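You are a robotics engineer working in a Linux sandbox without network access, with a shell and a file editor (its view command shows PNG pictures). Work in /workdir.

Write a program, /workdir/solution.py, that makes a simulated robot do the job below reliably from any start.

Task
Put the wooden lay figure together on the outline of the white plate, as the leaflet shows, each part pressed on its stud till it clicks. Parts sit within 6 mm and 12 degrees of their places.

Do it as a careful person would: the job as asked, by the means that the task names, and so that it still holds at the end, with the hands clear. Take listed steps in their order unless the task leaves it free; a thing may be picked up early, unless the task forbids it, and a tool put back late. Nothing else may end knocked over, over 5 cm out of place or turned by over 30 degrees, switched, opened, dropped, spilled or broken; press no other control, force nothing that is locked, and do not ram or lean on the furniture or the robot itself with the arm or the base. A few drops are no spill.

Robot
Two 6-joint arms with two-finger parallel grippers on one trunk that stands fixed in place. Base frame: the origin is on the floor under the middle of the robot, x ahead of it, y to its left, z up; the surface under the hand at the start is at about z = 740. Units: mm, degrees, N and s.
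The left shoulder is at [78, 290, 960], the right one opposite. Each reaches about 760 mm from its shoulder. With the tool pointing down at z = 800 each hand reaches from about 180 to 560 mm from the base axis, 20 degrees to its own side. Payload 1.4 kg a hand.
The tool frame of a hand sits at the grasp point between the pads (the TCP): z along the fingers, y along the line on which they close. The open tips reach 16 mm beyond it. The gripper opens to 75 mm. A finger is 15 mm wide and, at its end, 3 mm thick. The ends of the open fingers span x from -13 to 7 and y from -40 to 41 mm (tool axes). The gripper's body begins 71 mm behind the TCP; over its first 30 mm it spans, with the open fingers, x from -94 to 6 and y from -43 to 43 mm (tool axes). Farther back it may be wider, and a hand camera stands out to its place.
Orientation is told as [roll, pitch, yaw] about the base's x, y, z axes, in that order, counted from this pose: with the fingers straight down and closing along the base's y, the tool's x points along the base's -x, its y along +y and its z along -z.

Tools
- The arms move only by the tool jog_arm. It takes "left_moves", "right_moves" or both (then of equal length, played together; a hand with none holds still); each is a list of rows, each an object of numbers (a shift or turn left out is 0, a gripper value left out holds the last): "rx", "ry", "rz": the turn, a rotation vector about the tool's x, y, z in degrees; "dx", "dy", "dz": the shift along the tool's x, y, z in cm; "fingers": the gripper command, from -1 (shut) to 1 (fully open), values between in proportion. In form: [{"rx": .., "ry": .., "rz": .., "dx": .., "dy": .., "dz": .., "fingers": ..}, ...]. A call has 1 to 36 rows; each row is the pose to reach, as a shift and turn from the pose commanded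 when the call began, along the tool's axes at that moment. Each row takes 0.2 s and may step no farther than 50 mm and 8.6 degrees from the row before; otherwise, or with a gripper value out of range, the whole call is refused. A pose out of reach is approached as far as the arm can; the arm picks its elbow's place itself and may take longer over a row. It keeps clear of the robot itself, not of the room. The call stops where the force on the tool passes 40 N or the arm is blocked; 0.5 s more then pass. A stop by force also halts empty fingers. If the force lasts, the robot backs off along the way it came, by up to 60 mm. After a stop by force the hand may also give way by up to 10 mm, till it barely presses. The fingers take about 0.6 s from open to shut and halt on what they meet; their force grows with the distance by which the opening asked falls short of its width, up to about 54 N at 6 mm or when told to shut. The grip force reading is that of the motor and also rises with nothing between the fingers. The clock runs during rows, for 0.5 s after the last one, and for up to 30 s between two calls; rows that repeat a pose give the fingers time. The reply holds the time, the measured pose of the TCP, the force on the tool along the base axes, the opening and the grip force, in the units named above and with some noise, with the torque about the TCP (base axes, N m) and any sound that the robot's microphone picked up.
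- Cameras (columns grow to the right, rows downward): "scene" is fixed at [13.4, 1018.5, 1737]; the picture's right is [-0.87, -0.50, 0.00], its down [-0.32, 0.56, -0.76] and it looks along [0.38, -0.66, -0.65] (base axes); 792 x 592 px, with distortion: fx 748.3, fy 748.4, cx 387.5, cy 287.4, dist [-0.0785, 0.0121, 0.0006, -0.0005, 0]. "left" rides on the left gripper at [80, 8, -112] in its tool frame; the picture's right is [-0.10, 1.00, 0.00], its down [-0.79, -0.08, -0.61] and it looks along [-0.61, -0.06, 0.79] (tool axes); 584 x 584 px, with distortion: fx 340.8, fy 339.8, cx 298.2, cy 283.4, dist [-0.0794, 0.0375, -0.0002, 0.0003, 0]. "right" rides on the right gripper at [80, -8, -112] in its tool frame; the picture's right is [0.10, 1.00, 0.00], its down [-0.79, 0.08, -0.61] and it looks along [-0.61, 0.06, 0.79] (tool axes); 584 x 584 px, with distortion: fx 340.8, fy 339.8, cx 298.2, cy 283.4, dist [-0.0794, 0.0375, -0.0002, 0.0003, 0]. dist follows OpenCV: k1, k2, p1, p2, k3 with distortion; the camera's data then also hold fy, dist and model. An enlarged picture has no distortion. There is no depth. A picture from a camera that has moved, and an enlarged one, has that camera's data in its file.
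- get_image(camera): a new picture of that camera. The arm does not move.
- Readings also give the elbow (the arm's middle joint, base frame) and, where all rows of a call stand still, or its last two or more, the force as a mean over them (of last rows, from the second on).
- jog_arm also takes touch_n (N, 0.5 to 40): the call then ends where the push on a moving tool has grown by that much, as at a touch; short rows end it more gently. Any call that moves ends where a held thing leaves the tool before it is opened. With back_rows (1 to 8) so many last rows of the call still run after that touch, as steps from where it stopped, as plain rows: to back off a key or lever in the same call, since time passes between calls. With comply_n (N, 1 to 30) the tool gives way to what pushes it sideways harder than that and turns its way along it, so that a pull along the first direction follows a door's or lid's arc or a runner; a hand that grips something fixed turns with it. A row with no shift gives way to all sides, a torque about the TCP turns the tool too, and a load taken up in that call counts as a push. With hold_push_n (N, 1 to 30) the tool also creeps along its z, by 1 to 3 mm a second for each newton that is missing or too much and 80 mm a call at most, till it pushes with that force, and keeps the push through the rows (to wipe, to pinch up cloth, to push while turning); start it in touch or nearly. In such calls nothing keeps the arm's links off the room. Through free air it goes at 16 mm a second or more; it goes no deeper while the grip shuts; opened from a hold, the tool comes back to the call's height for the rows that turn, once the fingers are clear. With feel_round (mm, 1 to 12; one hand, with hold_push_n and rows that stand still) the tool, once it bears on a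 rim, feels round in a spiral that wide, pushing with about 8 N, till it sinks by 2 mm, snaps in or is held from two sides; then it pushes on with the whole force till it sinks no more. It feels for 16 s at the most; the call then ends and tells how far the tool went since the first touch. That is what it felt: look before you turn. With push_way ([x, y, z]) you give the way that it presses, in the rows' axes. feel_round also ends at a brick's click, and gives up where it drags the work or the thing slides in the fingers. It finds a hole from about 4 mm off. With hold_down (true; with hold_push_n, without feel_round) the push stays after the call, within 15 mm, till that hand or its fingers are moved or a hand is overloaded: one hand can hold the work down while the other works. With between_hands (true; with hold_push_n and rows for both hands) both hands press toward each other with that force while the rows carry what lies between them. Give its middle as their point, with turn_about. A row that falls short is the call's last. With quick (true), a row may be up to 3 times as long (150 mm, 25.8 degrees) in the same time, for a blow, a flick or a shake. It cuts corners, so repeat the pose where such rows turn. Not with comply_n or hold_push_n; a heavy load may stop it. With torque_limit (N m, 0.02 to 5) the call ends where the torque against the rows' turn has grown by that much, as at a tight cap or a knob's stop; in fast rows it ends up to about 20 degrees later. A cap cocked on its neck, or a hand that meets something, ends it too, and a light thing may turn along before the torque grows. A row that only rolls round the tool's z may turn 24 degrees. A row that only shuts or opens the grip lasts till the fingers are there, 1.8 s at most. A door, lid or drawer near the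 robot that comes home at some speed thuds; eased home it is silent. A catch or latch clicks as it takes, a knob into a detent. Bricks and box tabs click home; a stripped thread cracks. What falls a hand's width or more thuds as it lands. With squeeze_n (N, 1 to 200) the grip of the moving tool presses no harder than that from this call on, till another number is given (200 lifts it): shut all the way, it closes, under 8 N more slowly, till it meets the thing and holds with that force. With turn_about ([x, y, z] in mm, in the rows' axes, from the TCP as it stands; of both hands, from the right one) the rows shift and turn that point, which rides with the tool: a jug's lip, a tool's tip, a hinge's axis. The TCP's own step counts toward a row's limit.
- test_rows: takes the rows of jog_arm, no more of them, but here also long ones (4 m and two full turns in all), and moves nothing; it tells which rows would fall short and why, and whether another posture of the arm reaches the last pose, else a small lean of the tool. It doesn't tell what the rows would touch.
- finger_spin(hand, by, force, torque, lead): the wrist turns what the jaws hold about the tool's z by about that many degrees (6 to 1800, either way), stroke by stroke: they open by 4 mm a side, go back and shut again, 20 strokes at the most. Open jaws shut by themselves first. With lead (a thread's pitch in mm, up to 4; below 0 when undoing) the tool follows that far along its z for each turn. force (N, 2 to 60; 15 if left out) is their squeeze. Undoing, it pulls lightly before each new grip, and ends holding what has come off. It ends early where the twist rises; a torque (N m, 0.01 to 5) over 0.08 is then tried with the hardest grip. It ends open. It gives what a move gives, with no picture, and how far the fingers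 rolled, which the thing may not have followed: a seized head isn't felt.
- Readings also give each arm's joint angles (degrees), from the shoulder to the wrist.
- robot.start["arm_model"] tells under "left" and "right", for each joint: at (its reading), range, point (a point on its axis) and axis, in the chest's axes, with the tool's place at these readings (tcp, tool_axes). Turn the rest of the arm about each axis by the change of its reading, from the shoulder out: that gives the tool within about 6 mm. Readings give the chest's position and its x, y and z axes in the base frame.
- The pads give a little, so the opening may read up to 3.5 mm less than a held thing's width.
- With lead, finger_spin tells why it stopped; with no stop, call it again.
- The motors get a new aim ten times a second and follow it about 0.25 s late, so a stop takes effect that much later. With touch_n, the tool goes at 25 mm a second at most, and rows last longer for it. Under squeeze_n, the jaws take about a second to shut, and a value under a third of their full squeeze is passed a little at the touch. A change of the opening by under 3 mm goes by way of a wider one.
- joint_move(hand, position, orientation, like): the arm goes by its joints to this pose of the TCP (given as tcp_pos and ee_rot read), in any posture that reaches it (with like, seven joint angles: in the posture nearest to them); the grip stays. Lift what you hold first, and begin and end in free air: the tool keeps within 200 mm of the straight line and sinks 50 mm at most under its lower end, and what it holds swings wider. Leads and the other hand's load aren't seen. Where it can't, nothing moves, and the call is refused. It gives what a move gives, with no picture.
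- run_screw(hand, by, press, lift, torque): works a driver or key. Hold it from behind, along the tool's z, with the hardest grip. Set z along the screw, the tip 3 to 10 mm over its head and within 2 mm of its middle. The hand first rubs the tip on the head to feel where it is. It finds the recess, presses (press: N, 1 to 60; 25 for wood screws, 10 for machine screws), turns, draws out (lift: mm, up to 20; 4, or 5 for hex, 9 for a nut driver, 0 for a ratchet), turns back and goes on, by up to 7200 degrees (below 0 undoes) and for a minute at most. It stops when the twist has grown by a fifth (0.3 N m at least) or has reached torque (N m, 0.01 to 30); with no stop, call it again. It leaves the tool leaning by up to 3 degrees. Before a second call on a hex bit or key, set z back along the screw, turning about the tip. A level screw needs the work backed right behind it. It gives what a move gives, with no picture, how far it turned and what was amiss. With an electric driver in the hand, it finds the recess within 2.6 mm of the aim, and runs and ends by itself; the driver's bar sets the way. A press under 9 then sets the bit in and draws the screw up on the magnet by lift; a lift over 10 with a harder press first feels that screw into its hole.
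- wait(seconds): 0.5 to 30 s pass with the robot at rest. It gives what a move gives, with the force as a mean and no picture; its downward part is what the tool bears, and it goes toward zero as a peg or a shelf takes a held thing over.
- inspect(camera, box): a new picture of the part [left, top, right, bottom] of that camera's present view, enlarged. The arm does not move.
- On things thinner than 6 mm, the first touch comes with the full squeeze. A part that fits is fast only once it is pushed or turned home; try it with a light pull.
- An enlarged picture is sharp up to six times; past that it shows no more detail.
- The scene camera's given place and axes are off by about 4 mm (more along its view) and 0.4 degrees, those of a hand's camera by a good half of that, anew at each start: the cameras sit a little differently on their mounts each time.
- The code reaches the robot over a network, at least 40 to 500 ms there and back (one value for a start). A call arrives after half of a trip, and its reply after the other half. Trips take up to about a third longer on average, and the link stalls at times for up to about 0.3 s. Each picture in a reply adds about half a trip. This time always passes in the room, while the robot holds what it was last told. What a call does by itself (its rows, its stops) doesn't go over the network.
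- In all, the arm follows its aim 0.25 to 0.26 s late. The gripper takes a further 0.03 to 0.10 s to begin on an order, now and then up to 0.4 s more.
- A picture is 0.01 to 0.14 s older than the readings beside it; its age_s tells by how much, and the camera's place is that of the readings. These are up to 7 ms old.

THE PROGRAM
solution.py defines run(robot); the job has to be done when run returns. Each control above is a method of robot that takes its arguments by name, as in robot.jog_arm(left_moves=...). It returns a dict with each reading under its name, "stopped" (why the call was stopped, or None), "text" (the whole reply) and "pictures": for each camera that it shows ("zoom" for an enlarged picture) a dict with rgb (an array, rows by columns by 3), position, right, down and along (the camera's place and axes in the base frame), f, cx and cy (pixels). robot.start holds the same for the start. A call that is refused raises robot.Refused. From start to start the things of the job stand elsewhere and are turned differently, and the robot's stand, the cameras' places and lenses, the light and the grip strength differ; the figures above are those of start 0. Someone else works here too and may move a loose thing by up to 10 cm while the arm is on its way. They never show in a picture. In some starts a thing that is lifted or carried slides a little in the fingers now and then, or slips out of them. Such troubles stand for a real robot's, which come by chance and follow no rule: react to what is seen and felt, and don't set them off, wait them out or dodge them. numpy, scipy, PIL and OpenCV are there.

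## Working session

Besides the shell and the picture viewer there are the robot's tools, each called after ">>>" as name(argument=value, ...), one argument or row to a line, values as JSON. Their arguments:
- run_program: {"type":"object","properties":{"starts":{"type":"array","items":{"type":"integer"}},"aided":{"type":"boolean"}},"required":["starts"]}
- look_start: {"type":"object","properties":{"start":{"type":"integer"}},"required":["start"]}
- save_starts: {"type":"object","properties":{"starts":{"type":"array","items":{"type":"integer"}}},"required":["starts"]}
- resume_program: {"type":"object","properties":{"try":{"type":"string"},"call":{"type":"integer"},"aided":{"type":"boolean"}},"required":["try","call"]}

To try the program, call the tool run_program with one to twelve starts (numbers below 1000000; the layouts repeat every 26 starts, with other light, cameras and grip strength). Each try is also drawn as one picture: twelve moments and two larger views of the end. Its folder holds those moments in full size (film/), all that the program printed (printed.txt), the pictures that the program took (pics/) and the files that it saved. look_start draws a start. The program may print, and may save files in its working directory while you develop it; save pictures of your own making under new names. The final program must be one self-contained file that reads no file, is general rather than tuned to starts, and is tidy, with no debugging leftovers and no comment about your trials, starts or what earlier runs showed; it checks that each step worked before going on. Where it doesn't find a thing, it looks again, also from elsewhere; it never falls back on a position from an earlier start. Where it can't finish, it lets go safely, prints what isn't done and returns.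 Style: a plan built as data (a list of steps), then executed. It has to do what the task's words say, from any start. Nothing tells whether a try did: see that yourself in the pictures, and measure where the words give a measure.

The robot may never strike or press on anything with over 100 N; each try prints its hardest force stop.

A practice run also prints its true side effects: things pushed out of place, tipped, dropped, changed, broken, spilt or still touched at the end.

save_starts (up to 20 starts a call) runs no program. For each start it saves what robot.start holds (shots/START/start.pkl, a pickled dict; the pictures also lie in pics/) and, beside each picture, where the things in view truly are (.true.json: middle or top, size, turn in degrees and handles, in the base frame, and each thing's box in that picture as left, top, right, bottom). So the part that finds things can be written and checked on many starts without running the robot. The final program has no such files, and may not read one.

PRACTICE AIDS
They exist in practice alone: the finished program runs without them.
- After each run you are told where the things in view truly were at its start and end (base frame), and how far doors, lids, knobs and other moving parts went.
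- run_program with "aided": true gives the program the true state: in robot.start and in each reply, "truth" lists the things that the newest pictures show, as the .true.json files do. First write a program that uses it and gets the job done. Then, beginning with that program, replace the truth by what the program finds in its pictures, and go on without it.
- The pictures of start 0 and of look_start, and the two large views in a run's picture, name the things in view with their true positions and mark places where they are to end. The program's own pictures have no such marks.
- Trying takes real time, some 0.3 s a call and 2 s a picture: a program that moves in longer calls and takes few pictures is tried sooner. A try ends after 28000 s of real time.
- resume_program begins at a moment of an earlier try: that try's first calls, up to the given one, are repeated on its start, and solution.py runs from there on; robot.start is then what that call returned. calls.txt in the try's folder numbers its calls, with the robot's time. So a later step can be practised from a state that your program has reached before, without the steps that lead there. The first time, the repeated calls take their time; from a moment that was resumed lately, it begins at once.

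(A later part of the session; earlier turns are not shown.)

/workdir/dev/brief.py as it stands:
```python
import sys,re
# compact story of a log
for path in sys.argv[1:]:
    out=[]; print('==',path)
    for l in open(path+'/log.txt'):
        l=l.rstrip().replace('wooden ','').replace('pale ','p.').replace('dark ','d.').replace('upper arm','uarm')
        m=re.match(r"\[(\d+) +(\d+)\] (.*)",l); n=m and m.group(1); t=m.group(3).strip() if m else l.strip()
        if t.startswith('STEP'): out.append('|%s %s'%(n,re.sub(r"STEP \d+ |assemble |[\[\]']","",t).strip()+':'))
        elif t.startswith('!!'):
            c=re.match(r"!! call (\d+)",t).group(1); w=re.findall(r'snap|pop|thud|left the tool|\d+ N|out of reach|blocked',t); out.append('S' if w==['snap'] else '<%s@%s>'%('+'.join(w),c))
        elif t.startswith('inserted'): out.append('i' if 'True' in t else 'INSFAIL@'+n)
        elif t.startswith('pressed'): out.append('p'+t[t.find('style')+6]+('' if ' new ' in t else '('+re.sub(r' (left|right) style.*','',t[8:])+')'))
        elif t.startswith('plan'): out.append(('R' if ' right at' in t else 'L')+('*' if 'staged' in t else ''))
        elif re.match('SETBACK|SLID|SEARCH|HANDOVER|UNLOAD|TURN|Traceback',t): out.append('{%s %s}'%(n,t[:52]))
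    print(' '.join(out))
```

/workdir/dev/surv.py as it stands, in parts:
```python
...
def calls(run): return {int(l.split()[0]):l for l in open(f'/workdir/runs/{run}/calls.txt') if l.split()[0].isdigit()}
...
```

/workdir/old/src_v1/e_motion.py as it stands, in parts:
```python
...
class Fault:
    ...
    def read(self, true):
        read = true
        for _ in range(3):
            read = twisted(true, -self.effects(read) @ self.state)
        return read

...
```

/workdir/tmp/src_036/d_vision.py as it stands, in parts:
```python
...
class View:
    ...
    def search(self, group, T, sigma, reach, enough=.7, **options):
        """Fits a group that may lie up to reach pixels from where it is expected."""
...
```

```bash
cd /workdir; cat src/j_hands.py
```

```text
# ------------------------------------------------------------------------------------------ handling the parts

HOVER = 36.  # over a grasp, from where the part is looked at once more


class Hands(World):
    """Takes parts up, passes them from hand to hand and puts them down."""

    def __init__(self, robot):
        super().__init__(robot)
        self.misses = []  # names and tool poses, in the part's frame, of grasps that came to nothing
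        self.pushes = []  # names, points and ways of the slides so far

    def seat_of(self, name):
        """The part's place in the plate's frame: its eye on the stud as that stands, its far end on the outline."""
        part = PARTS[name]
        if part.parent not in self.placed:
            return part.seat
        eye = apply(self.placed[part.parent] @ inv(PARTS[part.parent].seat), part.seat[:3, 3])
        way = apply(part.seat, part.length * X) - eye
        return level_pose(*eye[:2], 0, np.degrees(np.arctan2(way[1], way[0])))

    def seat_costs(self, name, grasps, later=None):
        """For each arm, the cost of seating the part with each grasp; later is the plate's pose by then."""
        plate, relief = self.plate, None
        if later is not None:
            before = list(PARTS.values())[:list(PARTS).index(name)]
            plate, relief = later, relief_of(self.bench, later, [(part, later @ part.seat) for part in before])
        relief = relief or self.relief(name)
        return [grasps.rate_seat(arm, plate @ self.seat_of(name), relief)[0] for arm in self.arms]

    def grasp_costs(self, name, grasps, T):
        """For each arm, the cost of each grasp on the part as it lies, and the opening to come with."""
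        relief = self.relief(name)
        costs, openings = np.swapaxes([grasps.rate(arm, T, relief) for arm in self.arms], 0, 1)
        shy = sum(12 * (np.abs(grasps.T - G)[:, :3].max(1) < [.4, .4, .4, 6]).all(1) for n, G in self.misses if n == name)
        approachable = [arm.slack(shifted(T @ grasps.T, HOVER * upwards(T))) > 0 for arm in self.arms]
        return np.where(approachable, costs + grasps.cost + shy, np.inf), openings

    def put_down_plan(self, name, first, later=None, strays=()):
        """The best spot to put a part on with one of the first grasps, with a view to seating it from there."""
        part, relief = PARTS[name], self.relief(name)
        grasps = grasps_of(part)
        second = shortlist(self.arms, grasps, [grasps.cost + c for c in self.seat_costs(name, grasps, later)])
        poses, costs = free_spots(part, self.bench, self.plate, self.things(name), later)
        for stray in strays:
            costs = costs + 50 * (norm(apply(poses, part.middle) - stray, axis=1) < part.radius + 50)
        plan = best_spot((poses, costs), relief, first, second)
        if plan[1] is None:
            cost, *rest = best_spot((poses, costs + np.abs(poses[:, 1, 3]) / 40), relief, first, None)
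            plan = cost + 100, *rest
        return plan

    def pick_plan(self, name, later=None):
        """The arm, the grasp and the opening to take a part up with, and whether to seat it with that grasp."""
        part, T = PARTS[name], self.loose[name]
        upright, grasps = tilt(T) < OVERTURNED, grasps_for(part, T)
        costs, openings = self.grasp_costs(name, grasps, T)
        if not np.isfinite(costs).any():
            raise Setback(f"there is no way to grasp the {name}")
        onward = np.full(costs.shape, np.inf)
        if not upright:
            untried = costs.copy()
            for _ in range(8):
                a, k = np.unravel_index(untried.argmin(), costs.shape)
                if untried[a, k] + 4 < (costs + onward).min():
                    onward[a, k] = min(meeting(part, self.arms[a], grasps.T[k], grasps.width[k], self.arms[1 - a])[0], 50)
                untried[a, (np.abs(grasps.T - grasps.T[k])[:, :3].max(1) < [.3, .3, .3, 14]).all(1)] = np.inf
        elif later is None:
            onward[:] = self.seat_costs(name, grasps)
        a, k = np.unravel_index((costs + onward).argmin(), costs.shape)
        direct = costs[a, k] + onward[a, k]
        if upright and direct > REGRASP_COST + 4:
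            cost, _, chosen = self.put_down_plan(name, shortlist(self.arms, grasps, costs), later)
            if cost + REGRASP_COST < direct:
                a = self.arms.index(chosen[0])
                k = np.argsort(costs[a])[chosen[1]]
                return self.arms[a], grasps[k], openings[a, k], False
            if not np.isfinite(direct):
                raise Setback(f"there is nowhere to put the {name}")
        return self.arms[a], grasps[k], openings[a, k], upright

    def slide_plan(self, name):
        """For a part that is awkward to grasp: the arm and its pose, the part's point and the way to push it along."""
        part, T = PARTS[name], self.loose[name]
        least, best = self.grasp_costs(name, grasps_for(part, T), T)[0].min(), None
        if least < AWKWARD:
            return None
        around, relief, top = self.relief(name), self.relief(), apply(T, part.corners)[:, 2].max()
        for (cost, at, way), arm in product(slides_for(part, T, self.arms, self.bench, self.plate, around), self.arms):
            cost += sum(5 for n, other_at, other_way in self.pushes if n == name and norm(other_at - at) + 20 * norm(
                unit(other_way) - unit(way)) < 11)
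            if cost < least:
                effort, tool = pusher(arm, apply(T, at), top, way, around, relief)
                if cost + effort / 2 < least:
                    least, best = cost + effort / 2, (arm, tool, at, way)
        return best

    def slide(self, name, arm, tool, at, way):
        """Rakes a part along the table with the shut fingers, and finds it again."""
        part, T = PARTS[name], self.loose[name]
        self.travel(arm, shifted(tool, 30 * Z), 0)
        seen = self.refit(arm.look_at(apply(T, part.corners), 40), name, T, 15)
        if seen is None:
            self.search(name, apply(T, part.middle))
            if gap(self.loose[name], T)[0] > 10:
                return
        else:
            tool = shifted(tool, apply(seen, at) - apply(T, at))
        self.pushes.append((name, at, way))
        for height in (16, 8, 0, 0):
            arm.line(shifted(tool, height * Z), pace=6)
        for share in (.3, .6, 1):
            arm.line(shifted(tool, share * way), pace=4)
        arm.nudge(40 * Z - 8 * unit(way), pace=10)
        self.misses = [miss for miss in self.misses if miss[0] != name]
        self.search(name, apply(pushed(part, T, at, way)[-1], part.middle))

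    def close_on(self, arm, name, T, grasp, opening):
        """Comes down on a part that has just been seen at the pose T and shuts the fingers on it."""
        target, up = T @ grasp.T, upwards(T)
        arm.line(shifted(target, 24 * up), shifted(target, 20 * up), pace=8)
        arm.settle(shifted(target, 20 * up), np.clip((opening - grasp.width) / 8, .7, 1.6), FINGER_TIP * Z, 3)
        for _ in range(2):
            miss = apply(target, FINGER_TIP * Z) - apply(arm.tool, FINGER_TIP * Z)
            if norm(miss) < 1.5 or not arm.nudge(miss * (1 if norm(miss) > 10 else .7), pace=6):
                break
        short = (arm.tool[:3, 3] - target[:3, 3]) @ up
        if short < 3.5:
            arm.grip(0)
            if max(grasp.width - 7, 1.5) < arm.width < grasp.width + 5:
                return
            arm.grip(opening)
        self.misses.append((name, grasp.T))
        arm.nudge(35 * up)
        raise Setback(f"the grasp on the {name} missed")

    def pick(self, name, later=None):
        """Takes a part up, the right way up, and tells whether the grasp was chosen for seating it."""
        part = PARTS[name]
        for _ in range(6):
            if name not in self.loose:
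                self.search(name, self.plate[:3, 3])
            if plan := self.slide_plan(name):
                self.slide(name, *plan)
                continue
            arm, grasp, opening, direct = self.pick_plan(name, later)
            T = self.loose[name]
            self.misses.append((name, grasp.T))  # stays if the arm doesn't get there
            self.travel(arm, shifted(T @ grasp.T, HOVER * upwards(T)), opening)
            self.misses.pop()
            seen = self.refit(arm.look_at(apply(T, part.corners), 30), name, T, 10)
            if seen is None:
                self.search(name, apply(T, part.middle))
                if gap(self.loose[name], T)[0] < 10:
                    self.misses.append((name, grasp.T))
                continue
            self.loose[name] = seen
            if gap(seen @ grasp.T, T @ grasp.T)[0] < 7 and gap(seen, T)[1] < 8:
                break
        else:
            raise Setback(f"the {name} doesn't show clearly")
        self.close_on(arm, name, seen, grasp, opening)
        tool = inv(self.loose.pop(name)) @ arm.tool
        aside = (apply(grasp.T, FINGER_TIP * Z) - apply(tool, FINGER_TIP * Z)) @ tool[:3, 1]  # the fingers centre the part
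        self.load = Load(part, shifted(tool, aside * tool[:3, 1]), arm.width, grasp.seat_cost)
        arm.nudge(32 * Z, pace=12)
        if not self.look_at_load(arm)[1]:
            self.misses.append((name, grasp.T))
            arm.nudge(-30 * Z, pace=12)
            self.let_go(arm, opening, seen)
            raise Setback(f"the {name} doesn't show in the hand")
        if tilt(seen) >= OVERTURNED:
            self.hand_over(arm)
        return direct

    def look_at_load(self, arm, also=(), margin=30):
        """Makes sure that the load is still there; gives a view of it and of further points, and whether it shows."""
        part = self.load.part
        if arm.width < max(self.load.width - 6, 1.5):
            self.load = None
            self.search(part.name, np.array([*arm.tool[:2, 3], BOARD_TOP]))
            raise Setback(f"the {part.name} slipped out of the fingers")
        view = arm.look_at(np.vstack([apply(self.load.at(arm), part.corners), *also]), margin)
        return view, self.refit_load(arm, view)

    def carry(self, arm, T, height):
        """Brings the load over the pose T and gives a view from there."""
        try:
            self.travel(arm, shifted(T @ self.load.tool, height * Z))
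        finally:
            view, _ = self.look_at_load(arm, [apply(T, self.load.part.corners)] * bool(height), 50)
        return view

    def hand_over(self, giver):
        """Passes the load to the other hand, which takes it from its upper side."""
        part, taker = self.load.part, self.arms[giver is self.arms[0]]
        cost, T, grasp = meeting(part, giver, self.load.tool, giver.width + 2, taker)
        if not np.isfinite(cost):
            raise Setback(f"the {part.name} can't be passed to the other hand")
        self.carry(giver, T, 0)
        T, empty = self.load.at(giver), taker
        opening, self.busy = grasp.width + 2 * GAPS[1], taker
        try:
            self.travel(taker, apart(taker, T @ grasp.T), opening)
            for back, reach in ((45, 70), (26, 30)):
                taker.line(T @ grasp.T @ pose(p=-back * Z), pace=20)
                view = taker.look_at(apply(T, part.corners), 40)
                fit = view.search([(part, HERE)], T, (3, 3, 3, 8, 8, 8), reach, .6,
                                  others=[(gripper_shape(round(giver.width)), T @ self.load.tool)])
                T = fit.T if fit.share > .4 else T
            if fit.share <= .4:
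                raise Setback(f"the {part.name} doesn't show to the other hand")
            for back in (24, 0):
                taker.line(T @ grasp.T @ pose(p=-back * Z), pace=6)
                taker.nudge(.7 * (apply(T @ grasp.T, (FINGER_TIP - back) * Z) - apply(taker.tool, FINGER_TIP * Z)))
            taker.grip(0)
            if not max(grasp.width - 7, 1.5) < taker.width < grasp.width + 5:
                raise Setback(f"the other hand missed the {part.name}")
            self.load, empty = Load(part, inv(T) @ taker.tool, taker.width, grasp.seat_cost), giver
        finally:
            empty.grip(empty.width + 2 * GAPS[1])
            empty.line(empty.tool @ pose(p=-45 * Z), apart(empty, empty.tool), pace=15)
            self.park(empty)
            self.busy = taker if empty is giver else giver
        self.look_at_load(taker)

    def let_go(self, arm, opening, T):
        """Opens, backs off and notes that the part lies about at T."""
        self.loose[self.load.part.name], self.load = T, None
        arm.grip(opening)
        arm.nudge(38 * Z, pace=12)

    def put_down(self, later=None):
        """Lays the load flat on a free spot from which it can be taken up for seating."""
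        arm, part, strays = self.busy, self.load.part, []
        for _ in range(3):
            held = Grasps.held(self.load, (0, 1.5, 3, 5, 7))
            _, spot, chosen = self.put_down_plan(part.name, [(arm, held, held.cost)], later, strays)
            if spot is None:
                return self.unload()
            outline = apply(spot, part.corners)[:, :2]
            found = [s for s in self.spots_in(self.carry(arm, spot, 32)) if norm(outline - s[:2], axis=1).min() < 20]
            if not found:
                break
            strays += found
        target = shifted(spot @ self.load.tool, held.cost[chosen[1]] * Z)
        arm.line(shifted(target, 10 * Z), shifted(target, -1.5 * Z), pace=8)
        T = self.load.at(arm)
        self.let_go(arm, chosen[2], level_pose(*T[:2, 3], spot[2, 3], heading(T)))
        seen = self.refit(arm.look_at(apply(spot, part.corners), 30), part.name, self.loose[part.name], 8)
        if seen is None:
            self.search(part.name, apply(spot, part.middle))
        else:
            self.loose[part.name] = seen

    def unload(self):
        """Lays the load down in whatever attitude it has with the fingers pointing down."""
        arm, part = self.busy, self.load.part
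        spots, costs = free_spots(part, self.bench, self.plate, self.things())
        points = np.vstack([gripper_points(FULL_OPENING), apply(inv(self.load.tool), part.corners)])
        tools = spots @ pose(DOWN, [*part.middle[:2], points[:, 2].max() + 2])
        costs = 3 * costs + reach_cost(arm.slack(tools) - 10) + norm(tools[:, :2, 3] - WORK_POINT[:2], axis=1) / 100
        tool = tools[(costs + np.minimum(reach_cost(arm.slack(tools @ pose(turn(180 * Z)))), 6)).argmin()]  # either way round
        self.travel(arm, shifted(tool, 30 * Z))
        arm.line(tool, pace=8)
        self.let_go(arm, self.load.width + 2 * GAPS[2], self.load.at(arm))
        self.search(part.name, tool[:3, 3])

    def free_hands(self):
        """Lays down what is still held, flat if it is held from above."""
        if self.load and tilt(self.load.tool) > 180 - OVERTURNED - 20:
            with suppress(Setback):
                self.put_down()
        if self.load:
            self.unload()
```

```bash
cd /workdir; ls runs/039_start69/dbg | sed -n 1,400p | awk -F_ '$1>=355 && $1<=460' ; sed -n 355,375p runs/039_start69/calls.txt | cut -c1-260; cat dev/aid.py | head -60; cat src/c_arm.py | head -5; grep -n "heard" src/*.py
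```

```text
0355_load_wooden_neck.jpg
0357_load_wooden_neck.jpg
0359_load_wooden_neck.jpg
0362_load_wooden_neck.jpg
0364_load_wooden_neck.jpg
0366_load_wooden_neck.jpg
0368_load_wooden_neck.jpg
0370_load_wooden_neck.jpg
0413_refit_wooden_neck.jpg
0419_load_wooden_neck.jpg
0421_load_wooden_neck.jpg
0421_placed_wooden_chest.jpg
0423_load_wooden_neck.jpg
0426_load_wooden_neck.jpg
0428_load_wooden_neck.jpg
0430_load_wooden_neck.jpg
355 531.8 s inspect
356 538.9 s jog_arm
357 539.0 s inspect
358 541.1 s jog_arm
359 541.2 s inspect
360 543.9 s jog_arm
361 546.5 s jog_arm
362 546.7 s inspect
363 549.4 s jog_arm
364 549.5 s inspect
365 552.2 s jog_arm
366 552.3 s inspect
367 555.0 s jog_arm
368 555.1 s inspect
369 556.8 s jog_arm
370 556.9 s inspect
371 558.2 s jog_arm
372 559.7 s jog_arm
373 559.7 s inspect
374 561.4 s jog_arm
375 561.5 s inspect
from load import *
np.set_printoptions(linewidth=200,suppress=True,precision=1)
def truth_pose(t):
    name={'red handbag':'red bag'}.get(t['name'],t['name']); p=PARTS[name]
    c=p.corners@p.seat[:3,:3].T; mid=(c.min(0)+c.max(0))/2
    R=turn(Z*t['yaw']); return name,pose(R@p.seat[:3,:3],np.array(t['centre'])-R@mid)
def truths(r): return {{'red handbag':'red bag'}.get(t['name'],t['name']):t for t in r.get('truth',[])}
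class Spy:
    "wraps the robot: logs stops and sounds, keeps the truth and the last picture"
    def __init__(s,robot): s.r=robot; s.start=robot.start; s.Refused=robot.Refused; s.truth=truths(robot.start); s.n=0; s.t=robot.start.get('t',0)
    def __getattr__(s,k):
        f=getattr(s.r,k)
        def call(**a):
            try: r=f(**a)
            except s.Refused as e: print('   !! call',s.n,'REFUSED',e); raise
            s.n+=1; s.last=r; s.t=r.get('t',s.t)
            s.fresh=truths(r); s.truth.update(s.fresh)
            odd=[l for l in r['text'].split('\n') if l.startswith(('heard','stopped')) or 'reach' in l]
            if odd: print('   !! call',s.n,'t',s.t,[o[:400] for o in odd])
            return r
        return call
# ------------------------------------------------------------------------------------- the arms and grippers

SIDE = {"left": 1, "right": -1}
DOWN = np.diag([-1., 1, -1])  # the tool's axes at roll, pitch and yaw 0
UPPER_ARM, FOREARM, ELBOW_OFFSET, WRIST_LINK, HAND_LENGTH, HAND_OFFSET = 264.04, 252.21, 13.76, 74.05, 166.28, 44.0
src/e_motion.py:144:            if line.startswith("heard"):
src/k_job.py:25:        self.snaps_before = {}  # for each part, how many snaps had been heard when it was set on its stud
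```

```bash
cd /workdir; cat src/e_motion.py
```

```text
# ------------------------------------------------------------------------------------------ moving the arms

WORK_POINT = np.array([480., 0, 800])
TABLE_TOP, BOARD_TOP, PLATE_TOP = 740.0, 749.0, 758.0

# How far an arm's readings may be off: joint offsets, sag under weight, the mounting of the base and of the
# camera, and the play in the joints.
FAULT_SPREAD = np.array([1.2, 1, 1.2, 3, 1.2, 1.5] + [.2] * 6 + [1, 1, 1, 8, 8, 6] + [.3, .3, .3, 1.5, 1.5, 1.5] + [.1] * 6)
FAULT_SLOTS, PLATE_SLOTS = {"left": slice(0, 30), "right": slice(30, 60)}, slice(60, 63)

FINEST = 4.5  # pixels to the mm that a picture is enlarged to at most
RUN_UP = [(0, 8), (5, 10), (5, 10), (2.5, 7), (0, 5), (0, 3.5), (0, 2), (0, 1), (0, .4), (0, 0)]  # aside and up, row by row


def steps(start, end, pace):
    """Poses up to the end that lie one row apart."""
    distance, angle = gap(start, end)
    n = int(max(distance / pace, angle / 8)) + 1
    return [blend(start, end, (i + 1) / n) for i in range(n)]


def level_pose(x, y, z, angle):
    return pose(turn(np.multiply.outer(angle, Z)), np.stack(np.broadcast_arrays(x, y, z), -1))


def joint_axes(hand, q):
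    """A point on each joint's axis, and the axis."""
    s = SIDE[hand]
    R = turn(-s * q[0] * Z)
    points, axes = [np.array([60., 300 * s, 960])], [-s * Z]
    p = points[0] + 20 * R[:, 0]
    for angle, length in ((q[1], UPPER_ARM), (q[2] - ELBOW_OFFSET, FOREARM), (q[3] + ELBOW_OFFSET, WRIST_LINK)):
        points.append(p), axes.append(R[:, 1])
        R = R @ turn(angle * Y)
        p = p + length * R[:, 2]
    return np.array(points + [p, p]), np.array(axes + [-s * R[:, 0], -s * R @ turn(-s * (q[4] - 90) * X)[:, 2]])


def twists(points, axes, at):
    """Turn and shift of the point at, for one degree about each axis."""
    return np.c_[axes, np.radians(np.cross(axes, at - points))].T


def twisted(T, twist):
    return pose(turn(twist[:3]) @ T[:3, :3], T[:3, 3] + twist[3:])


def twist_between(A, B):
    return np.r_[turn_of(B[:3, :3] @ A[:3, :3].T), B[:3, 3] - A[:3, 3]]


class Belief:
    """A Kalman filter for the faults of both arms' readings and for where the plate lies."""

    def __init__(self):
        self.state, self.spread = np.zeros(63), np.diag(np.r_[FAULT_SPREAD, FAULT_SPREAD, 0, 0, 0] ** 2)
        self.state[[9, 10, 39, 40]] = .55  # the elbow and the wrist sag

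    @property
    def plate(self):
        x, y, angle = self.state[PLATE_SLOTS]
        return level_pose(x, y, PLATE_TOP, angle)

    def place_plate(self, T, doubt=0.):
        self.state[PLATE_SLOTS] = *T[:2, 3], heading(T)
        self.spread[PLATE_SLOTS, PLATE_SLOTS] += np.diag([doubt, doubt, doubt / 3]) ** 2

    def learn(self, H, miss, noise):
        gain = self.spread @ H.T @ inv(H @ self.spread @ H.T + noise)
        self.state += gain @ miss
        self.spread = self.spread - gain @ H @ self.spread
        self.spread = (self.spread + self.spread.T) / 2


class Arm:
    """One arm, moved in true poses as far as its fault is known."""

    def __init__(self, robot, hand, belief, sounds):
        self.robot, self.hand, self.belief, self.sounds, self.slots = robot, hand, belief, sounds, FAULT_SLOTS[hand]
        usual = pose(DOWN, WORK_POINT + [0, 150 * SIDE[hand], 0])
        self.usual = twists(*joint_axes(hand, joints_for(hand, usual)[0]), usual[:3, 3])
        self.usual[:3] = 0
        self.joints = np.zeros(6)
        self.take(robot.start)
        self.aim = self.read  # the pose last commanded, which the arm trails
        picture = robot.start["pictures"][hand]
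        self.mount = self.camera = inv(self.read) @ camera_pose(picture)  # as it is given, and as it is found
        self.lens = picture["f"], np.array([picture["cx"], picture["cy"]]), picture["rgb"].shape[1]

    def effects(self, read):
        """How each entry of the fault turns and shifts the tool."""
        points, axes = joint_axes(self.hand, joints_for(self.hand, read)[0])
        tcp = read[:3, 3]
        joints = twists(points, axes, tcp)
        load = (np.cross(tcp - 110 * read[:3, 2] - points, -Z) * axes).sum(1) / 100
        base = np.c_[twists(WORK_POINT, np.eye(3), tcp), np.eye(6)[:, 3:]]
        return np.c_[joints - self.usual, joints * load, base, np.kron(np.eye(2), read[:3, :3]), joints]

    @property
    def tool(self):
        return twisted(self.read, self.effects(self.read) @ self.belief.state[self.slots])

    def reading_for(self, true):
        read = true
        for _ in range(3):
            read = twisted(true, -self.effects(read) @ self.belief.state[self.slots])
        return read

    def slack(self, T):
        """How far true poses are from the arm's limits, in degrees of a joint or their like."""
        fault = self.belief.state[self.slots]
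        base = shifted(turned_about(WORK_POINT, turn(fault[12:15])), fault[15:18] - self.usual[3:] @ fault[:6])
        T = inv(base) @ T
        q, stretch = joints_for(self.hand, T)
        joints = np.minimum(q - fault[:6] - JOINT_RANGE[:, 0], JOINT_RANGE[:, 1] - q + fault[:6]).min(-1)
        return np.min([joints, .7 * (FULL_STRETCH - stretch), .5 * off_trunk(self.hand, T)], axis=0)

    def sight_plate(self, fit):
        """Learns from the plate's pose as it shows from the tool's believed pose; the fit's pivot is the TCP."""
        tool, plate = self.tool, self.belief.plate
        H = np.zeros((6, 63))
        H[:, self.slots] = self.effects(self.read)
        H[:, PLATE_SLOTS] = -np.c_[np.eye(6)[:, 3:5], twists(plate[:3, 3], Z[None], tool[:3, 3])]
        noise = 9 * fit.spread + np.diag([.01, .01, .01, .03, .03, .03]) ** 2
        self.belief.learn(H, twist_between(tool, plate @ inv(fit.T) @ tool), noise)

    def take(self, reply):
        self.reply, self.read, self.width = reply, read_tool(reply, self.hand), reply[self.hand + "_width"]
        self.force = np.array(reply[self.hand + "_wrist_force"])
        self.listen(reply)
        joints, belief = joints_for(self.hand, self.read)[0], self.belief
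        kept, renewed = np.ones(63), np.zeros(63)
        kept[self.slots][24:] = np.exp(-np.abs(joints - self.joints) / 1.5)
        renewed[self.slots] = FAULT_SPREAD ** 2 * (1 - kept[self.slots] ** 2)
        belief.state *= kept
        belief.spread = belief.spread * np.outer(kept, kept) + np.diag(renewed)
        self.joints = joints
        return reply

    def listen(self, reply):
        for line in reply["text"].splitlines():
            if line.startswith("heard"):
                self.sounds += re.findall(r"snap|pop|thud", line)

    def command(self, aims, fingers=()):
        """One call of jog_arm through commanded poses; fingers holds an opening or None for each."""
        rows = [dict(zip(("rx", "ry", "rz", "dx", "dy", "dz"), np.r_[turn_of(step[:3, :3]), step[:3, 3] / 10].round(4).tolist()))
                for step in inv(self.aim) @ np.array(aims)]
        for row, opening in zip(rows, fingers):
            if opening is not None:
                row["fingers"] = float(np.clip(opening / FULL_OPENING * 2 - 1, -1, 1))
        reply = self.take(self.robot.jog_arm(**{self.hand + "_moves": rows}))
        self.aim = self.read if reply["stopped"] else aims[-1]
        return reply

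    def jog(self, path, opening=None, after=0):
        """Runs through read poses that lie one row apart, the fingers moving after so many; tells whether it came through.

        Where the arm falls short, its command is taken back to where it has got to.
        """
        aims = drawn_in(self.hand, self.aim @ inv(self.read) @ np.array(path))
        fingers = [None] * after + [opening] * len(path)
        for first in range(0, len(path), 36):
            reply, last = self.command(aims[first:first + 36], fingers[first:]), path[first:first + 36][-1]
            if reply["stopped"]:
                return False
            if "out of reach" in reply["text"] and (gap(last, self.read)[0] > 12 or gap(last, self.read)[1] > 6):
                self.command(self.aim @ inv(last) @ np.array(steps(last, self.read, 40)[:36]))
                return False
        return True

    def line(self, *targets, pace=35., **options):
        """Moves straight through true poses, at most pace mm to a row."""
        path = [self.read]
        for target in targets:
            path += steps(path[-1], self.reading_for(target), pace)
        return self.jog(path[1:], **options)

    def nudge(self, by, pace=20.):
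        return self.jog(steps(self.read, shifted(self.read, by), pace))

    def settle(self, target, within, point=(0, 0, 0), tries=4):
        """Comes down on a pose in free air till a point of the tool is close enough to its place there.

        Every try ends with the same slow run-up, so that the joints' friction leaves the same error each time.
        """
        aside = SIDE[self.hand] * unit(np.cross(self.read[:3, 3] - [60, 300 * SIDE[self.hand], 0], Z))
        for left in range(tries, -1, -1):
            miss, skew = apply(target, point) - apply(self.tool, point), turn_of(target[:3, :3] @ self.tool[:3, :3].T)
            if norm(miss[:2]) < within and abs(miss[2]) < max(1.5 * within, 1.2) and norm(skew) < 1.3:
                return True
            goal = turned_about(apply(self.read, point), turn(.8 * skew * (norm(skew) > .8))) @ self.read
            run_up = [shifted(goal, miss * (.9 if norm(miss) > 2 else .7) + out * aside + up * Z) for out, up in RUN_UP]
            if not left or not self.jog(steps(self.read, run_up[0], 30) + run_up[1:]):
                return False

    def grip(self, opening):
        return self.jog([self.read] * 2, opening)

    def swing(self, start, end):
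        """True poses from start to end with all joints turning evenly."""
        a, b = joints_for(self.hand, start)[0], joints_for(self.hand, end)[0]
        fine = [tool_for(self.hand, a + (b - a) * i / 12) for i in range(13)]
        n = int(12 * (np.array([gap(*pair) for pair in zip(fine, fine[1:])]) / [42, 7.4]).max()) + 1
        return [tool_for(self.hand, a + (b - a) * i / n) for i in range(1, n)] + [end]

    def viewpoint(self, target, distance, facing=None, row=125):
        """A pose in reach from which the target shows above the fingers, as steeply as may be."""
        f, centre, _ = self.lens
        ray = self.camera[:3, :3] @ unit([0, (row - centre[1]) / f, 1])
        bearing = np.degrees(np.arctan2(target[1] - 300 * SIDE[self.hand], target[0] - 60))
        facing = bearing if facing is None else facing
        yaw, lean = (a.ravel() for a in np.meshgrid(facing + np.arange(-60, 61, 10), np.arange(-10, 61, 5)))
        R = turn(np.outer(yaw, Z)) @ turn(np.outer(-lean, Y)) @ DOWN
        poses = pose(R, target - R @ (distance * ray + self.camera[:3, 3]))
        low = apply(poses, gripper_points(FULL_OPENING))[..., 2].min(-1) < PLATE_TOP + 45
        cost = np.abs(lean + 5) + .5 * np.abs(yaw - facing) + 5 * (14 - self.slack(poses)).clip(0) + 999 * low
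        return poses[cost.argmin()]

    def look(self, box=None):
        box = (0, 0, self.lens[2], self.lens[2]) if box is None else box
        reply = self.robot.inspect(camera=self.hand, box=[int(b) for b in box])
        self.listen(reply)
        picture = reply["pictures"]["zoom"]
        self.read = camera_pose(picture) @ inv(self.mount)
        view = View(picture, self.tool @ self.camera)
        view.blind = [(gripper_shape(round(self.width)), inv(self.camera))]
        return view

    def look_at(self, points, margin=12):
        """An enlarged picture that takes in the points."""
        f, centre, size = self.lens
        local = apply(inv(self.tool @ self.camera), points)
        rays = local[:, :2] / np.maximum(local[:, 2:], 20)
        pixels = rays * (1 - .06 * (rays ** 2).sum(1, keepdims=True).clip(0, 2)) * f + centre
        least = max(size / 12, size / 2 * f / max(local[:, 2].mean(), 100) / FINEST)
        half = np.clip(np.ptp(pixels, axis=0).max() / 2 + margin, least, size / 2)
        middle = np.clip((pixels.min(0) + pixels.max(0)) / 2, half, size - half)
        return self.look([*(middle - half), *(middle + half)])

    def find_fingers(self):
        """Corrects the camera's place on the gripper by where the fingertips show."""
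        size, tips = self.lens[2], finger_tips(self.width)
        view = self.look(np.array([.24, .22, .78, .76]) * size)
        view.T, view.blind = self.mount, []
        starts = [pose(p=depth * unit(FINGER_TIP * Z - self.mount[:3, 3])) for depth in (0, -4, 4)]
        fits = [view.fit([(tips, HERE)], T, (.2, .2, .2, 3, 3, 3), (20, 16, 12, 8, 6, 4, 3, 2, 2), prior=HERE) for T in starts]
        fit = max(fits, key=lambda f: f.share)
        if fit.share > .65:
            self.camera = inv(fit.T) @ self.mount
        return fit.share > .65
```

View /workdir/runs/039_start69/dbg/0421_placed_wooden_chest.jpg

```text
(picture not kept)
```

View /workdir/runs/039_start69/dbg/0419_load_wooden_neck.jpg

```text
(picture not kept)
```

```bash
cd /workdir; for c in jog_arm inspect; do echo $c; done; python - <<'E'
import re,glob,collections
cnt=collections.Counter()
for d in sorted(glob.glob('runs/03[3-9]_start*')):
    try: calls={int(l.split()[0]):l.split()[3] for l in open(d+'/calls.txt') if l[0].isdigit()}
    except Exception as e: print(d,e); continue
    try: L=open(d+'/log.txt').read()
    except: continue
    for m in re.finditer(r"!! call (\d+) t \S+ \['heard: ([^']*)",L):
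        cnt[calls.get(int(m.group(1))),m.group(2)]+=1
for k,v in sorted(cnt.items(),key=str): print(k,v)
E
```

```text
jog_arm
inspect
runs/038_start26 [Errno 2] No such file or directory: 'runs/038_start26/calls.txt'
('jog_arm', 'pop') 33
('jog_arm', 'snap') 378
('jog_arm', 'snap, pop') 18
('jog_arm', 'thud') 2
```

```bash
cd /workdir; python - <<'E'
import re,glob,collections
cnt=collections.Counter()
for d in sorted(glob.glob('runs/*_start*')):
    try: L=open(d+'/log.txt').read().split('\n')
    except: continue
    if int(d[5:8])<25: continue
    for l in L:
        m=re.search(r"pressed (.*) (left|right) style (\d) (new|again) limit (\d+) heard (\S+) open (-?\d+) steps (.*)",l)
        if m:
            cnt[m.group(4),m.group(5),m.group(6)]+=1
            if m.group(4)=='new' and 'snap' not in m.group(6) or int(m.group(7))<0 or (m.group(4)=='again' and m.group(5)=='14' and 'snap' in m.group(6) and '69' not in d): print(d,l[:220])
for k,v in sorted(cnt.items(),key=str): print(k,v)
E
```

```text
runs/027_start1 [2003 3195]  pressed wooden waist right style 1 again limit 14 heard snap open 0 steps ['1.2 5.5/3.7/2.4', '2.0/0.1/9.1']
runs/027_start2 [2150 3497]  pressed wooden waist left style 1 again limit 14 heard snap open 1 steps ['1.0 7.8/5.7/5.3']
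runs/027_start2 [2519 4182]  pressed wooden waist left style 1 again limit 14 heard snap open 1 steps ['0.9 5.6/3.3/3.5']
runs/027_start3 [1019 2101]  pressed dark shin left style 1 again limit 14 heard snap open 1 steps ['0.4 5.6/3.9/1.9', '2.0/0.3/3.2', '2.0/0.5/7.4', '2.0/0.8/7.0', '2.0/0.1/8.8', '3.0/1.8/9.5']
runs/027_start3 [1452 2725]  pressed wooden waist left style 1 again limit 14 heard snap open 0 steps ['0.2 7.6/6.5/3.6']
runs/039_start69 [385  584]  pressed wooden neck left style 1 new limit 16 heard - open 2 steps ['-0.4 8.0/5.8/5.6', '2.0/0.0/6.5', '2.0/0.5/8.1', '2.0/0.7/11.9', '2.0/0.5/16.2']
runs/039_start69 [398  599]  pressed wooden neck left style 1 new limit 16 heard - open 2 steps ['1.6 7.7/5.5/7.2', '2.0/0.5/9.7', '2.0/0.5/13.3', '2.0/0.6/16.1', '2.0/0.5/16.6', '3.0/0.6/19.0']
runs/039_start69 [411  615]  pressed wooden neck left style 1 new limit 16 heard - open 2 steps ['1.2 7.2/5.1/7.3', '2.0/0.2/9.8', '2.0/0.5/10.4', '2.0/0.5/15.2', '2.0/0.5/15.1', '3.0/0.6/18.0']
('again', '14', '-') 254
('again', '14', 'pop') 62
('again', '14', 'pop+snap') 1
('again', '14', 'snap') 5
('again', '9', '-') 573
('again', '9', 'pop') 48
('again', '9', 'pop+pop') 1
('again', '9', 'snap') 366
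('again', '9', 'snap+pop') 31
('again', '9', 'snap+pop+pop') 1
('again', '9', 'snap+pop+snap') 1
('again', '9', 'snap+snap') 1
('new', '16', '-') 3
('new', '16', 'pop+snap') 7
('new', '16', 'snap') 713
('new', '16', 'snap+pop') 30
('new', '16', 'snap+snap') 1
```

```bash
cd /workdir; python - <<'E'
import re,glob,collections
for d in sorted(glob.glob('runs/*_start*')):
    try: L=open(d+'/log.txt').read()
    except: continue
    if int(d[5:8])<25: continue
    ag=re.findall(r"pressed (.*) (?:left|right) style \d again limit (\d+) heard (\S+)",L)
    new=len(re.findall(r"pressed .* new limit",L)); ins=len(re.findall(r"inserted .* True",L))
    if len(ag)>5: print(d,'inserted',ins,'new presses',new,'again',len(ag),'silent',sum(a[2]=='-' for a in ag),'pops',L.count("heard: pop")+L.count(', pop'), 'doesnt click' if "doesn't click" in L else '')
E
python dev/brief.py runs/039_start6[4-8] runs/039_start7? | cut -c1-1500
```

```text
runs/027_start0 inserted 18 new presses 17 again 208 silent 135 pops 58 doesnt click
runs/027_start1 inserted 18 new presses 18 again 96 silent 62 pops 38 
runs/027_start10 inserted 18 new presses 15 again 22 silent 10 pops 12 
runs/027_start2 inserted 18 new presses 17 again 109 silent 66 pops 40 
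runs/027_start3 inserted 18 new presses 18 again 127 silent 73 pops 71 
runs/027_start4 inserted 18 new presses 17 again 165 silent 90 pops 57 doesnt click
runs/027_start5 inserted 18 new presses 17 again 148 silent 93 pops 53 
runs/027_start6 inserted 18 new presses 18 again 168 silent 107 pops 59 doesnt click
runs/027_start7 inserted 18 new presses 18 again 23 silent 11 pops 16 
runs/030_start2 inserted 18 new presses 17 again 7 silent 3 pops 4 
runs/039_start65 inserted 18 new presses 14 again 6 silent 2 pops 4 
runs/039_start69 inserted 5 new presses 7 again 217 silent 166 pops 28 doesnt click
== runs/039_start64
|0 look_round: |64 clear_the_way: R* L* R* L* L* |135 pull_plate: |147 pelvis: R i S p1 |182 waist: R i S p1 |216 chest: L* L i S p1 |263 neck: L i S p1 |292 head: L i S p1 |319 d.thigh: R i S p1 |355 p.thigh: L S i |383 d.shin: R {411 SEARCH d.shin [ 508. -146.  767.]} i S p1 |421 p.shin: R* R i S p1 |462 d.foot: R i S p1 |492 p.foot: L* R i S p1 |543 d.uarm: L i S p1 |578 p.uarm: L i S p1 |605 d.forearm: R i S p1 |638 p.forearm: R i S p1 |668 d.hand: R* L i S p1 |719 p.hand: L i S p1 |748 red bag: R i S p1 |783 check_figure: |791 push_plate_back: |803 secure_figure: |803 push_plate_back: |803 withdraw:
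== runs/039_start65
|0 look_round: |64 clear_the_way: R* R* R* L* R* L* L* |160 pull_plate: |174 pelvis: R* L i S p1 |221 waist: R* L i S p1 |267 chest: L* L <pop@307> S i p1(waist) <snap+pop@326> p1(chest) S p1(waist) |342 neck: L* L <snap+pop@381> i p1(chest) S p1(waist) |408 head: L <snap+pop@427> i S p1(neck) |442 d.thigh: R i S p1 |479 p.thigh: L i S p1 |509 d.shin: R i S p1 |546 p.shin: R i S p1 |580 d.foot: R i S p1 |615 p.foot: L* {626 SETBACK the p.foot doesn't show in the hand} {628 SEARCH p.foot [752. 300. 744.]} {633 SLID p.foot [752. 300. 744.] to [746. 294. 748.] til} L* R i S p1 |678 d.uarm: R* L INSFAIL@715 L i S p1 |740 p.uarm: L i S p1 |770 d.forearm: R* {785 SEARCH d.forearm [406.   3. 766.]} L i S p1 |825 p.forearm: L S i |845 d.hand: R* L i S p1 |898 p.hand: L i S p1 |934 red bag: R i S p1 |966 check_figure: |974 push_plate_back: |991 secure_figure: |991 push_plate_back: |991 withdraw:
== runs/039_start66
|0 look_round: |64 clear_the_way: R* R* L* R* R* R* L* L* |181 pull_plate: |197 pelvis: R* R i S p1 |238 waist: {248 SEARCH waist [ 681. -367.  754.]} {252 SLID waist [ 733. -385.  754.] to [ 677. -352.  760.} R* R i S p1 |296 chest: L* L i <snap+pop@340> p1 S p1(waist) |355 neck: L i S p1 |388 head: L i S p1 |416 d.thigh: R i S p1 |472 p.thigh: L* R i S p1 |518 d.shin: R i S p1 |555 p.shin: R S i |579 d.foot: R {581 SEARCH d.foot [ 480. -580.  749.]} R i S p1 |616 p.foot: L* R i S p1 |659 d.uarm: L INSFAIL@676 L i S p1 |706 p.uarm: L i S p1 |736 d.forearm: R {739 SEARCH d.forearm [ 412. -458.  757.]} R i S p1 |772 p.forearm: R i S p1 |802 d.hand: R i S p1 |833 p.hand: L i S p1 |865 red bag: R* R i S p1 |912 check_figure: |920 push_plate_back: |937 secure_figure: |937 push_plate_back: |937 withdraw:
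== runs/039_start67
|0 look_round: {72 SEARCH p.shin [621. -38. 758.]} |89 clear_the_way: R* R* L* R* L* R* |180 pull_plate: |193 pelvis: R i S p1 |226 waist: R* L i S p1 |272 chest: L* {281 SEARCH chest [658. 290. 749.]} {286 SETBACK the chest slipped out of the fingers} L* R <pop@324> i S p1 S p1(waist) |348 neck: L* L i S p1 |395 head: L <left the tool@404> {404 SETBACK the left arm was stopped on its way} {404 SEARCH head [546. 235. 749.]} {408 SETBACK the head slipped out of the fingers} L i S p1 |440 d.thigh: R i S p1 |476 p.thigh: R i S p1 |508 d.shin: R i S p1 |545 p.shin: L* {556 HANDOVER p.shin} i S p1 |594 d.foot: R i S p1 |628 p.foot: L* R i S p1 |677 d.uarm: L <snap+pop@702> i S p1(chest) |722 p.uarm: L i S p1 |760 d.forearm: R* {775 SEARCH d.forearm [ 452. -432.  758.]} R S i |799 p.forearm: R i S p1 |834 d.hand: R i S p1 |869 p.hand: L S i |895 red bag: R* R i S p1 |938 check_figure: |946 push_plate_back: |965 secure_figure: |965 push_plate_back: |965 withdraw:
== runs/039_start68
|0 look_round: |61 clear_the_way: R* L* R* R* L* {124 SEARCH p.hand [369. 164. 757.]} R* L* |160 pull_plate: |174 pelvis: R* R i S p1 |227 waist: R i S p1 |263 chest: L* <left the tool@273> {273 SETBACK the left arm was stopped on its way} {273 SEARCH chest [459. 299. 749.]} {278 SETBACK the chest slipped out of the fingers} L* L i S p1 |322 neck: L i S p1 |352 head: L i S p1 |381 d.thigh: R INSFAIL@400 R i S p1 |437 p.thigh: L* R i S p1 |481 d.shin: R {509 SEARCH d.shin [ 500. -134.  767.]} i S p1 |520 p.shin: R <left the tool@528> {528 SETBACK the right arm was stopped on its way} {528 SEARCH p.shin [ 326. -389.  749.]} {532 SETBACK the p.shin slipped out of the fingers} R INSFAIL@548 R i S p1 |577 d.foot: R i S p1 |607 p.foot: L* R i S p1 |653 d.uarm: L i S p1 |680 p.uarm: L i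 S p1 |710 d.forearm: R* L i S p1 |761 p.forearm: L* L i S p1 |802 d.hand: R i S p1 |834 p.hand: R i S p1 |865 red bag: R* R i S p1 |912 check_figure: |920 push_plate_back: |936 secure_figure: |936 push_plate_back: |936 withdraw:
== runs/039_start70
|0 look_round: |66 clear_the_way: L* L* L* L* L* |131 pull_plate: |145 pelvis: R i S p1 |179 waist: R* L i S p1 |226 chest: L* L i <snap+pop@265> p1 S p1(waist) |278 neck: L i S p1 |305 head: L i S p1 |334 d.thigh: L i S p1 |366 p.thigh: L i S p1 |395 d.shin: R* R i S p1 |443 p.shin: L i S p1 |472 d.foot: R i S p1 |500 p.foot: L* R i S p1 |549 d.uarm: L i S p1 |580 p.uarm: L i S p1 |609 d.forearm: L i S p1 |642 p.forearm: L i S p1 |674 d.hand: R* L i S p1 |721 p.hand: L i S p1 |747 red bag: R* R i S p1 |789 check_figure: |797 push_plate_back: |813 secure_figure: |813 push_plate_back: |813 withdraw:
== runs/039_start71
|0 look_round: |68 clear_the_way: L* L* R* L* L* |136 pull_plate: |149 pelvis: R* L i S p1 |194 waist: R* {197 SEARCH waist [ 433. -305.  760.]} R* L i S p1 |245 chest: L* L i S p1 |286 neck: L i S p1 |313 head: L i S p1 |344 d.thigh: L i S p1 |378 p.thigh: L i S p1 |404 d.shin: R i S p1 |433 p.shin: L* R i S p1 |482 d.foot: R i S p1 |510 p.foot: {521 SEARCH p.foot [716. 380. 750.]} {525 SLID p.foot [766. 398. 750.] to [717. 354. 750.] til} L* R i S p1 |566 d.uarm: L {569 SEARCH d.uarm [466. 606. 746.]} L i S p1 |599 p.uarm: L i S p1 |624 d.forearm: R* L {641 SEARCH d.forearm [395.  82. 768.]} L i S p1 |675 p.forearm: L i S p1 |702 d.hand: R* L {736 SEARCH d.hand [524. 100. 766.]} i S p1 |747 p.hand: L i S p1 |779 red bag: R* R i S p1 |822 check_figure: |830 push_plate_back: |845 secure_figure: |845 push_plate_back: |845 withdraw:
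== runs/039_start72
|0 look_round: |72 clear_the_way: L* R* L* R* L* L* |157 pull_plate: <out of reach@167> |170 pelvis: R <left the tool@179> {179 SETBACK the right arm was stopped on its way} {179 SEARCH pelvis [ 550. -203.  749.]} {183 SETBACK the pelvis slipped out of the fingers} R i S p1 |217 waist: R* L i S p1 |266 chest: L i <snap+pop@296> p1 S p1(waist) |311 neck: L i S p1 |342 head: L i S p1 |374 d.thigh: R i S p1 |411 p.thigh: L* {414 SEARCH p.thigh [282. 399. 752.]} L* {427 SEARCH p.thigh [340.  26. 749.]} <left the tool@428> {432 SETBACK the p.thigh slipped out of the fingers} R i S p1 |462 d.shin: {472 SEARCH d.shin [ 689. -275.  752.]} {476 SLID d.shin [ 747. -261.  752.] to [ 686. -255.  751} R* R <thud+left the tool@500> {500 SETBACK the right arm was stopped on its way} {500 SEARCH d.shin [ 436. -503.  749.]} {504 SETBACK the d.shin slipped out of the fingers} R* {512 HANDOVER d.shin} R {556 SEARCH d.shin [ 510. -128.  767.]} i S p1 |567 p.shin: R i S p1 |597 d.foot: R i S p1 |630 p.foot: L* R i S p1 |672 d.uarm: L i S p1 |707 p.uarm: L i S p1 |739 d.forearm: R i S p1 |777 p.forearm: L i S p1 |809 d.hand: R* {817 HANDOVER d.hand} L i S p1 |870 p.hand: L i S p1 |904 red bag: R i S p1 |932 check_figure: |940 push_plate_back: |953 secure_figure: |953 push_plate_back: |953 withdraw:
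== runs/039_start73
|0 look_round: |67 clear_the_way: L* L* R* {99 SEARCH d.foot [350.  75. 757.]} R* L* L* L* |160 pull_plate: |174 pelvis: R* L i S p1 |226 waist: R* L i S p1 |274 chest: L* L i <snap+pop@318> p1 S p1(waist) |331 neck: L i S p1 |360 head: L S i |384 d.thigh: L INSFAIL@400 L i S p1 |430 p.thigh: L i S p1 |458 d.shin: R* R i S p1 |502 p.shin: L S i |526 d.foot: R i S p1 |561 p.foot: L i S p1 |606 d.uarm: L i S p1 |635 p.uarm: L i S p1 |669 d.forearm: R* L i S p1 |718 p.forearm: L S i |739 d.hand: L i S p1 |775 p.hand: L i S p1 |803 red bag: R i S p1 |833 check_figure: |841 push_plate_back: |858 secure_figure: |858 push_plate_back: |858 withdraw:
```

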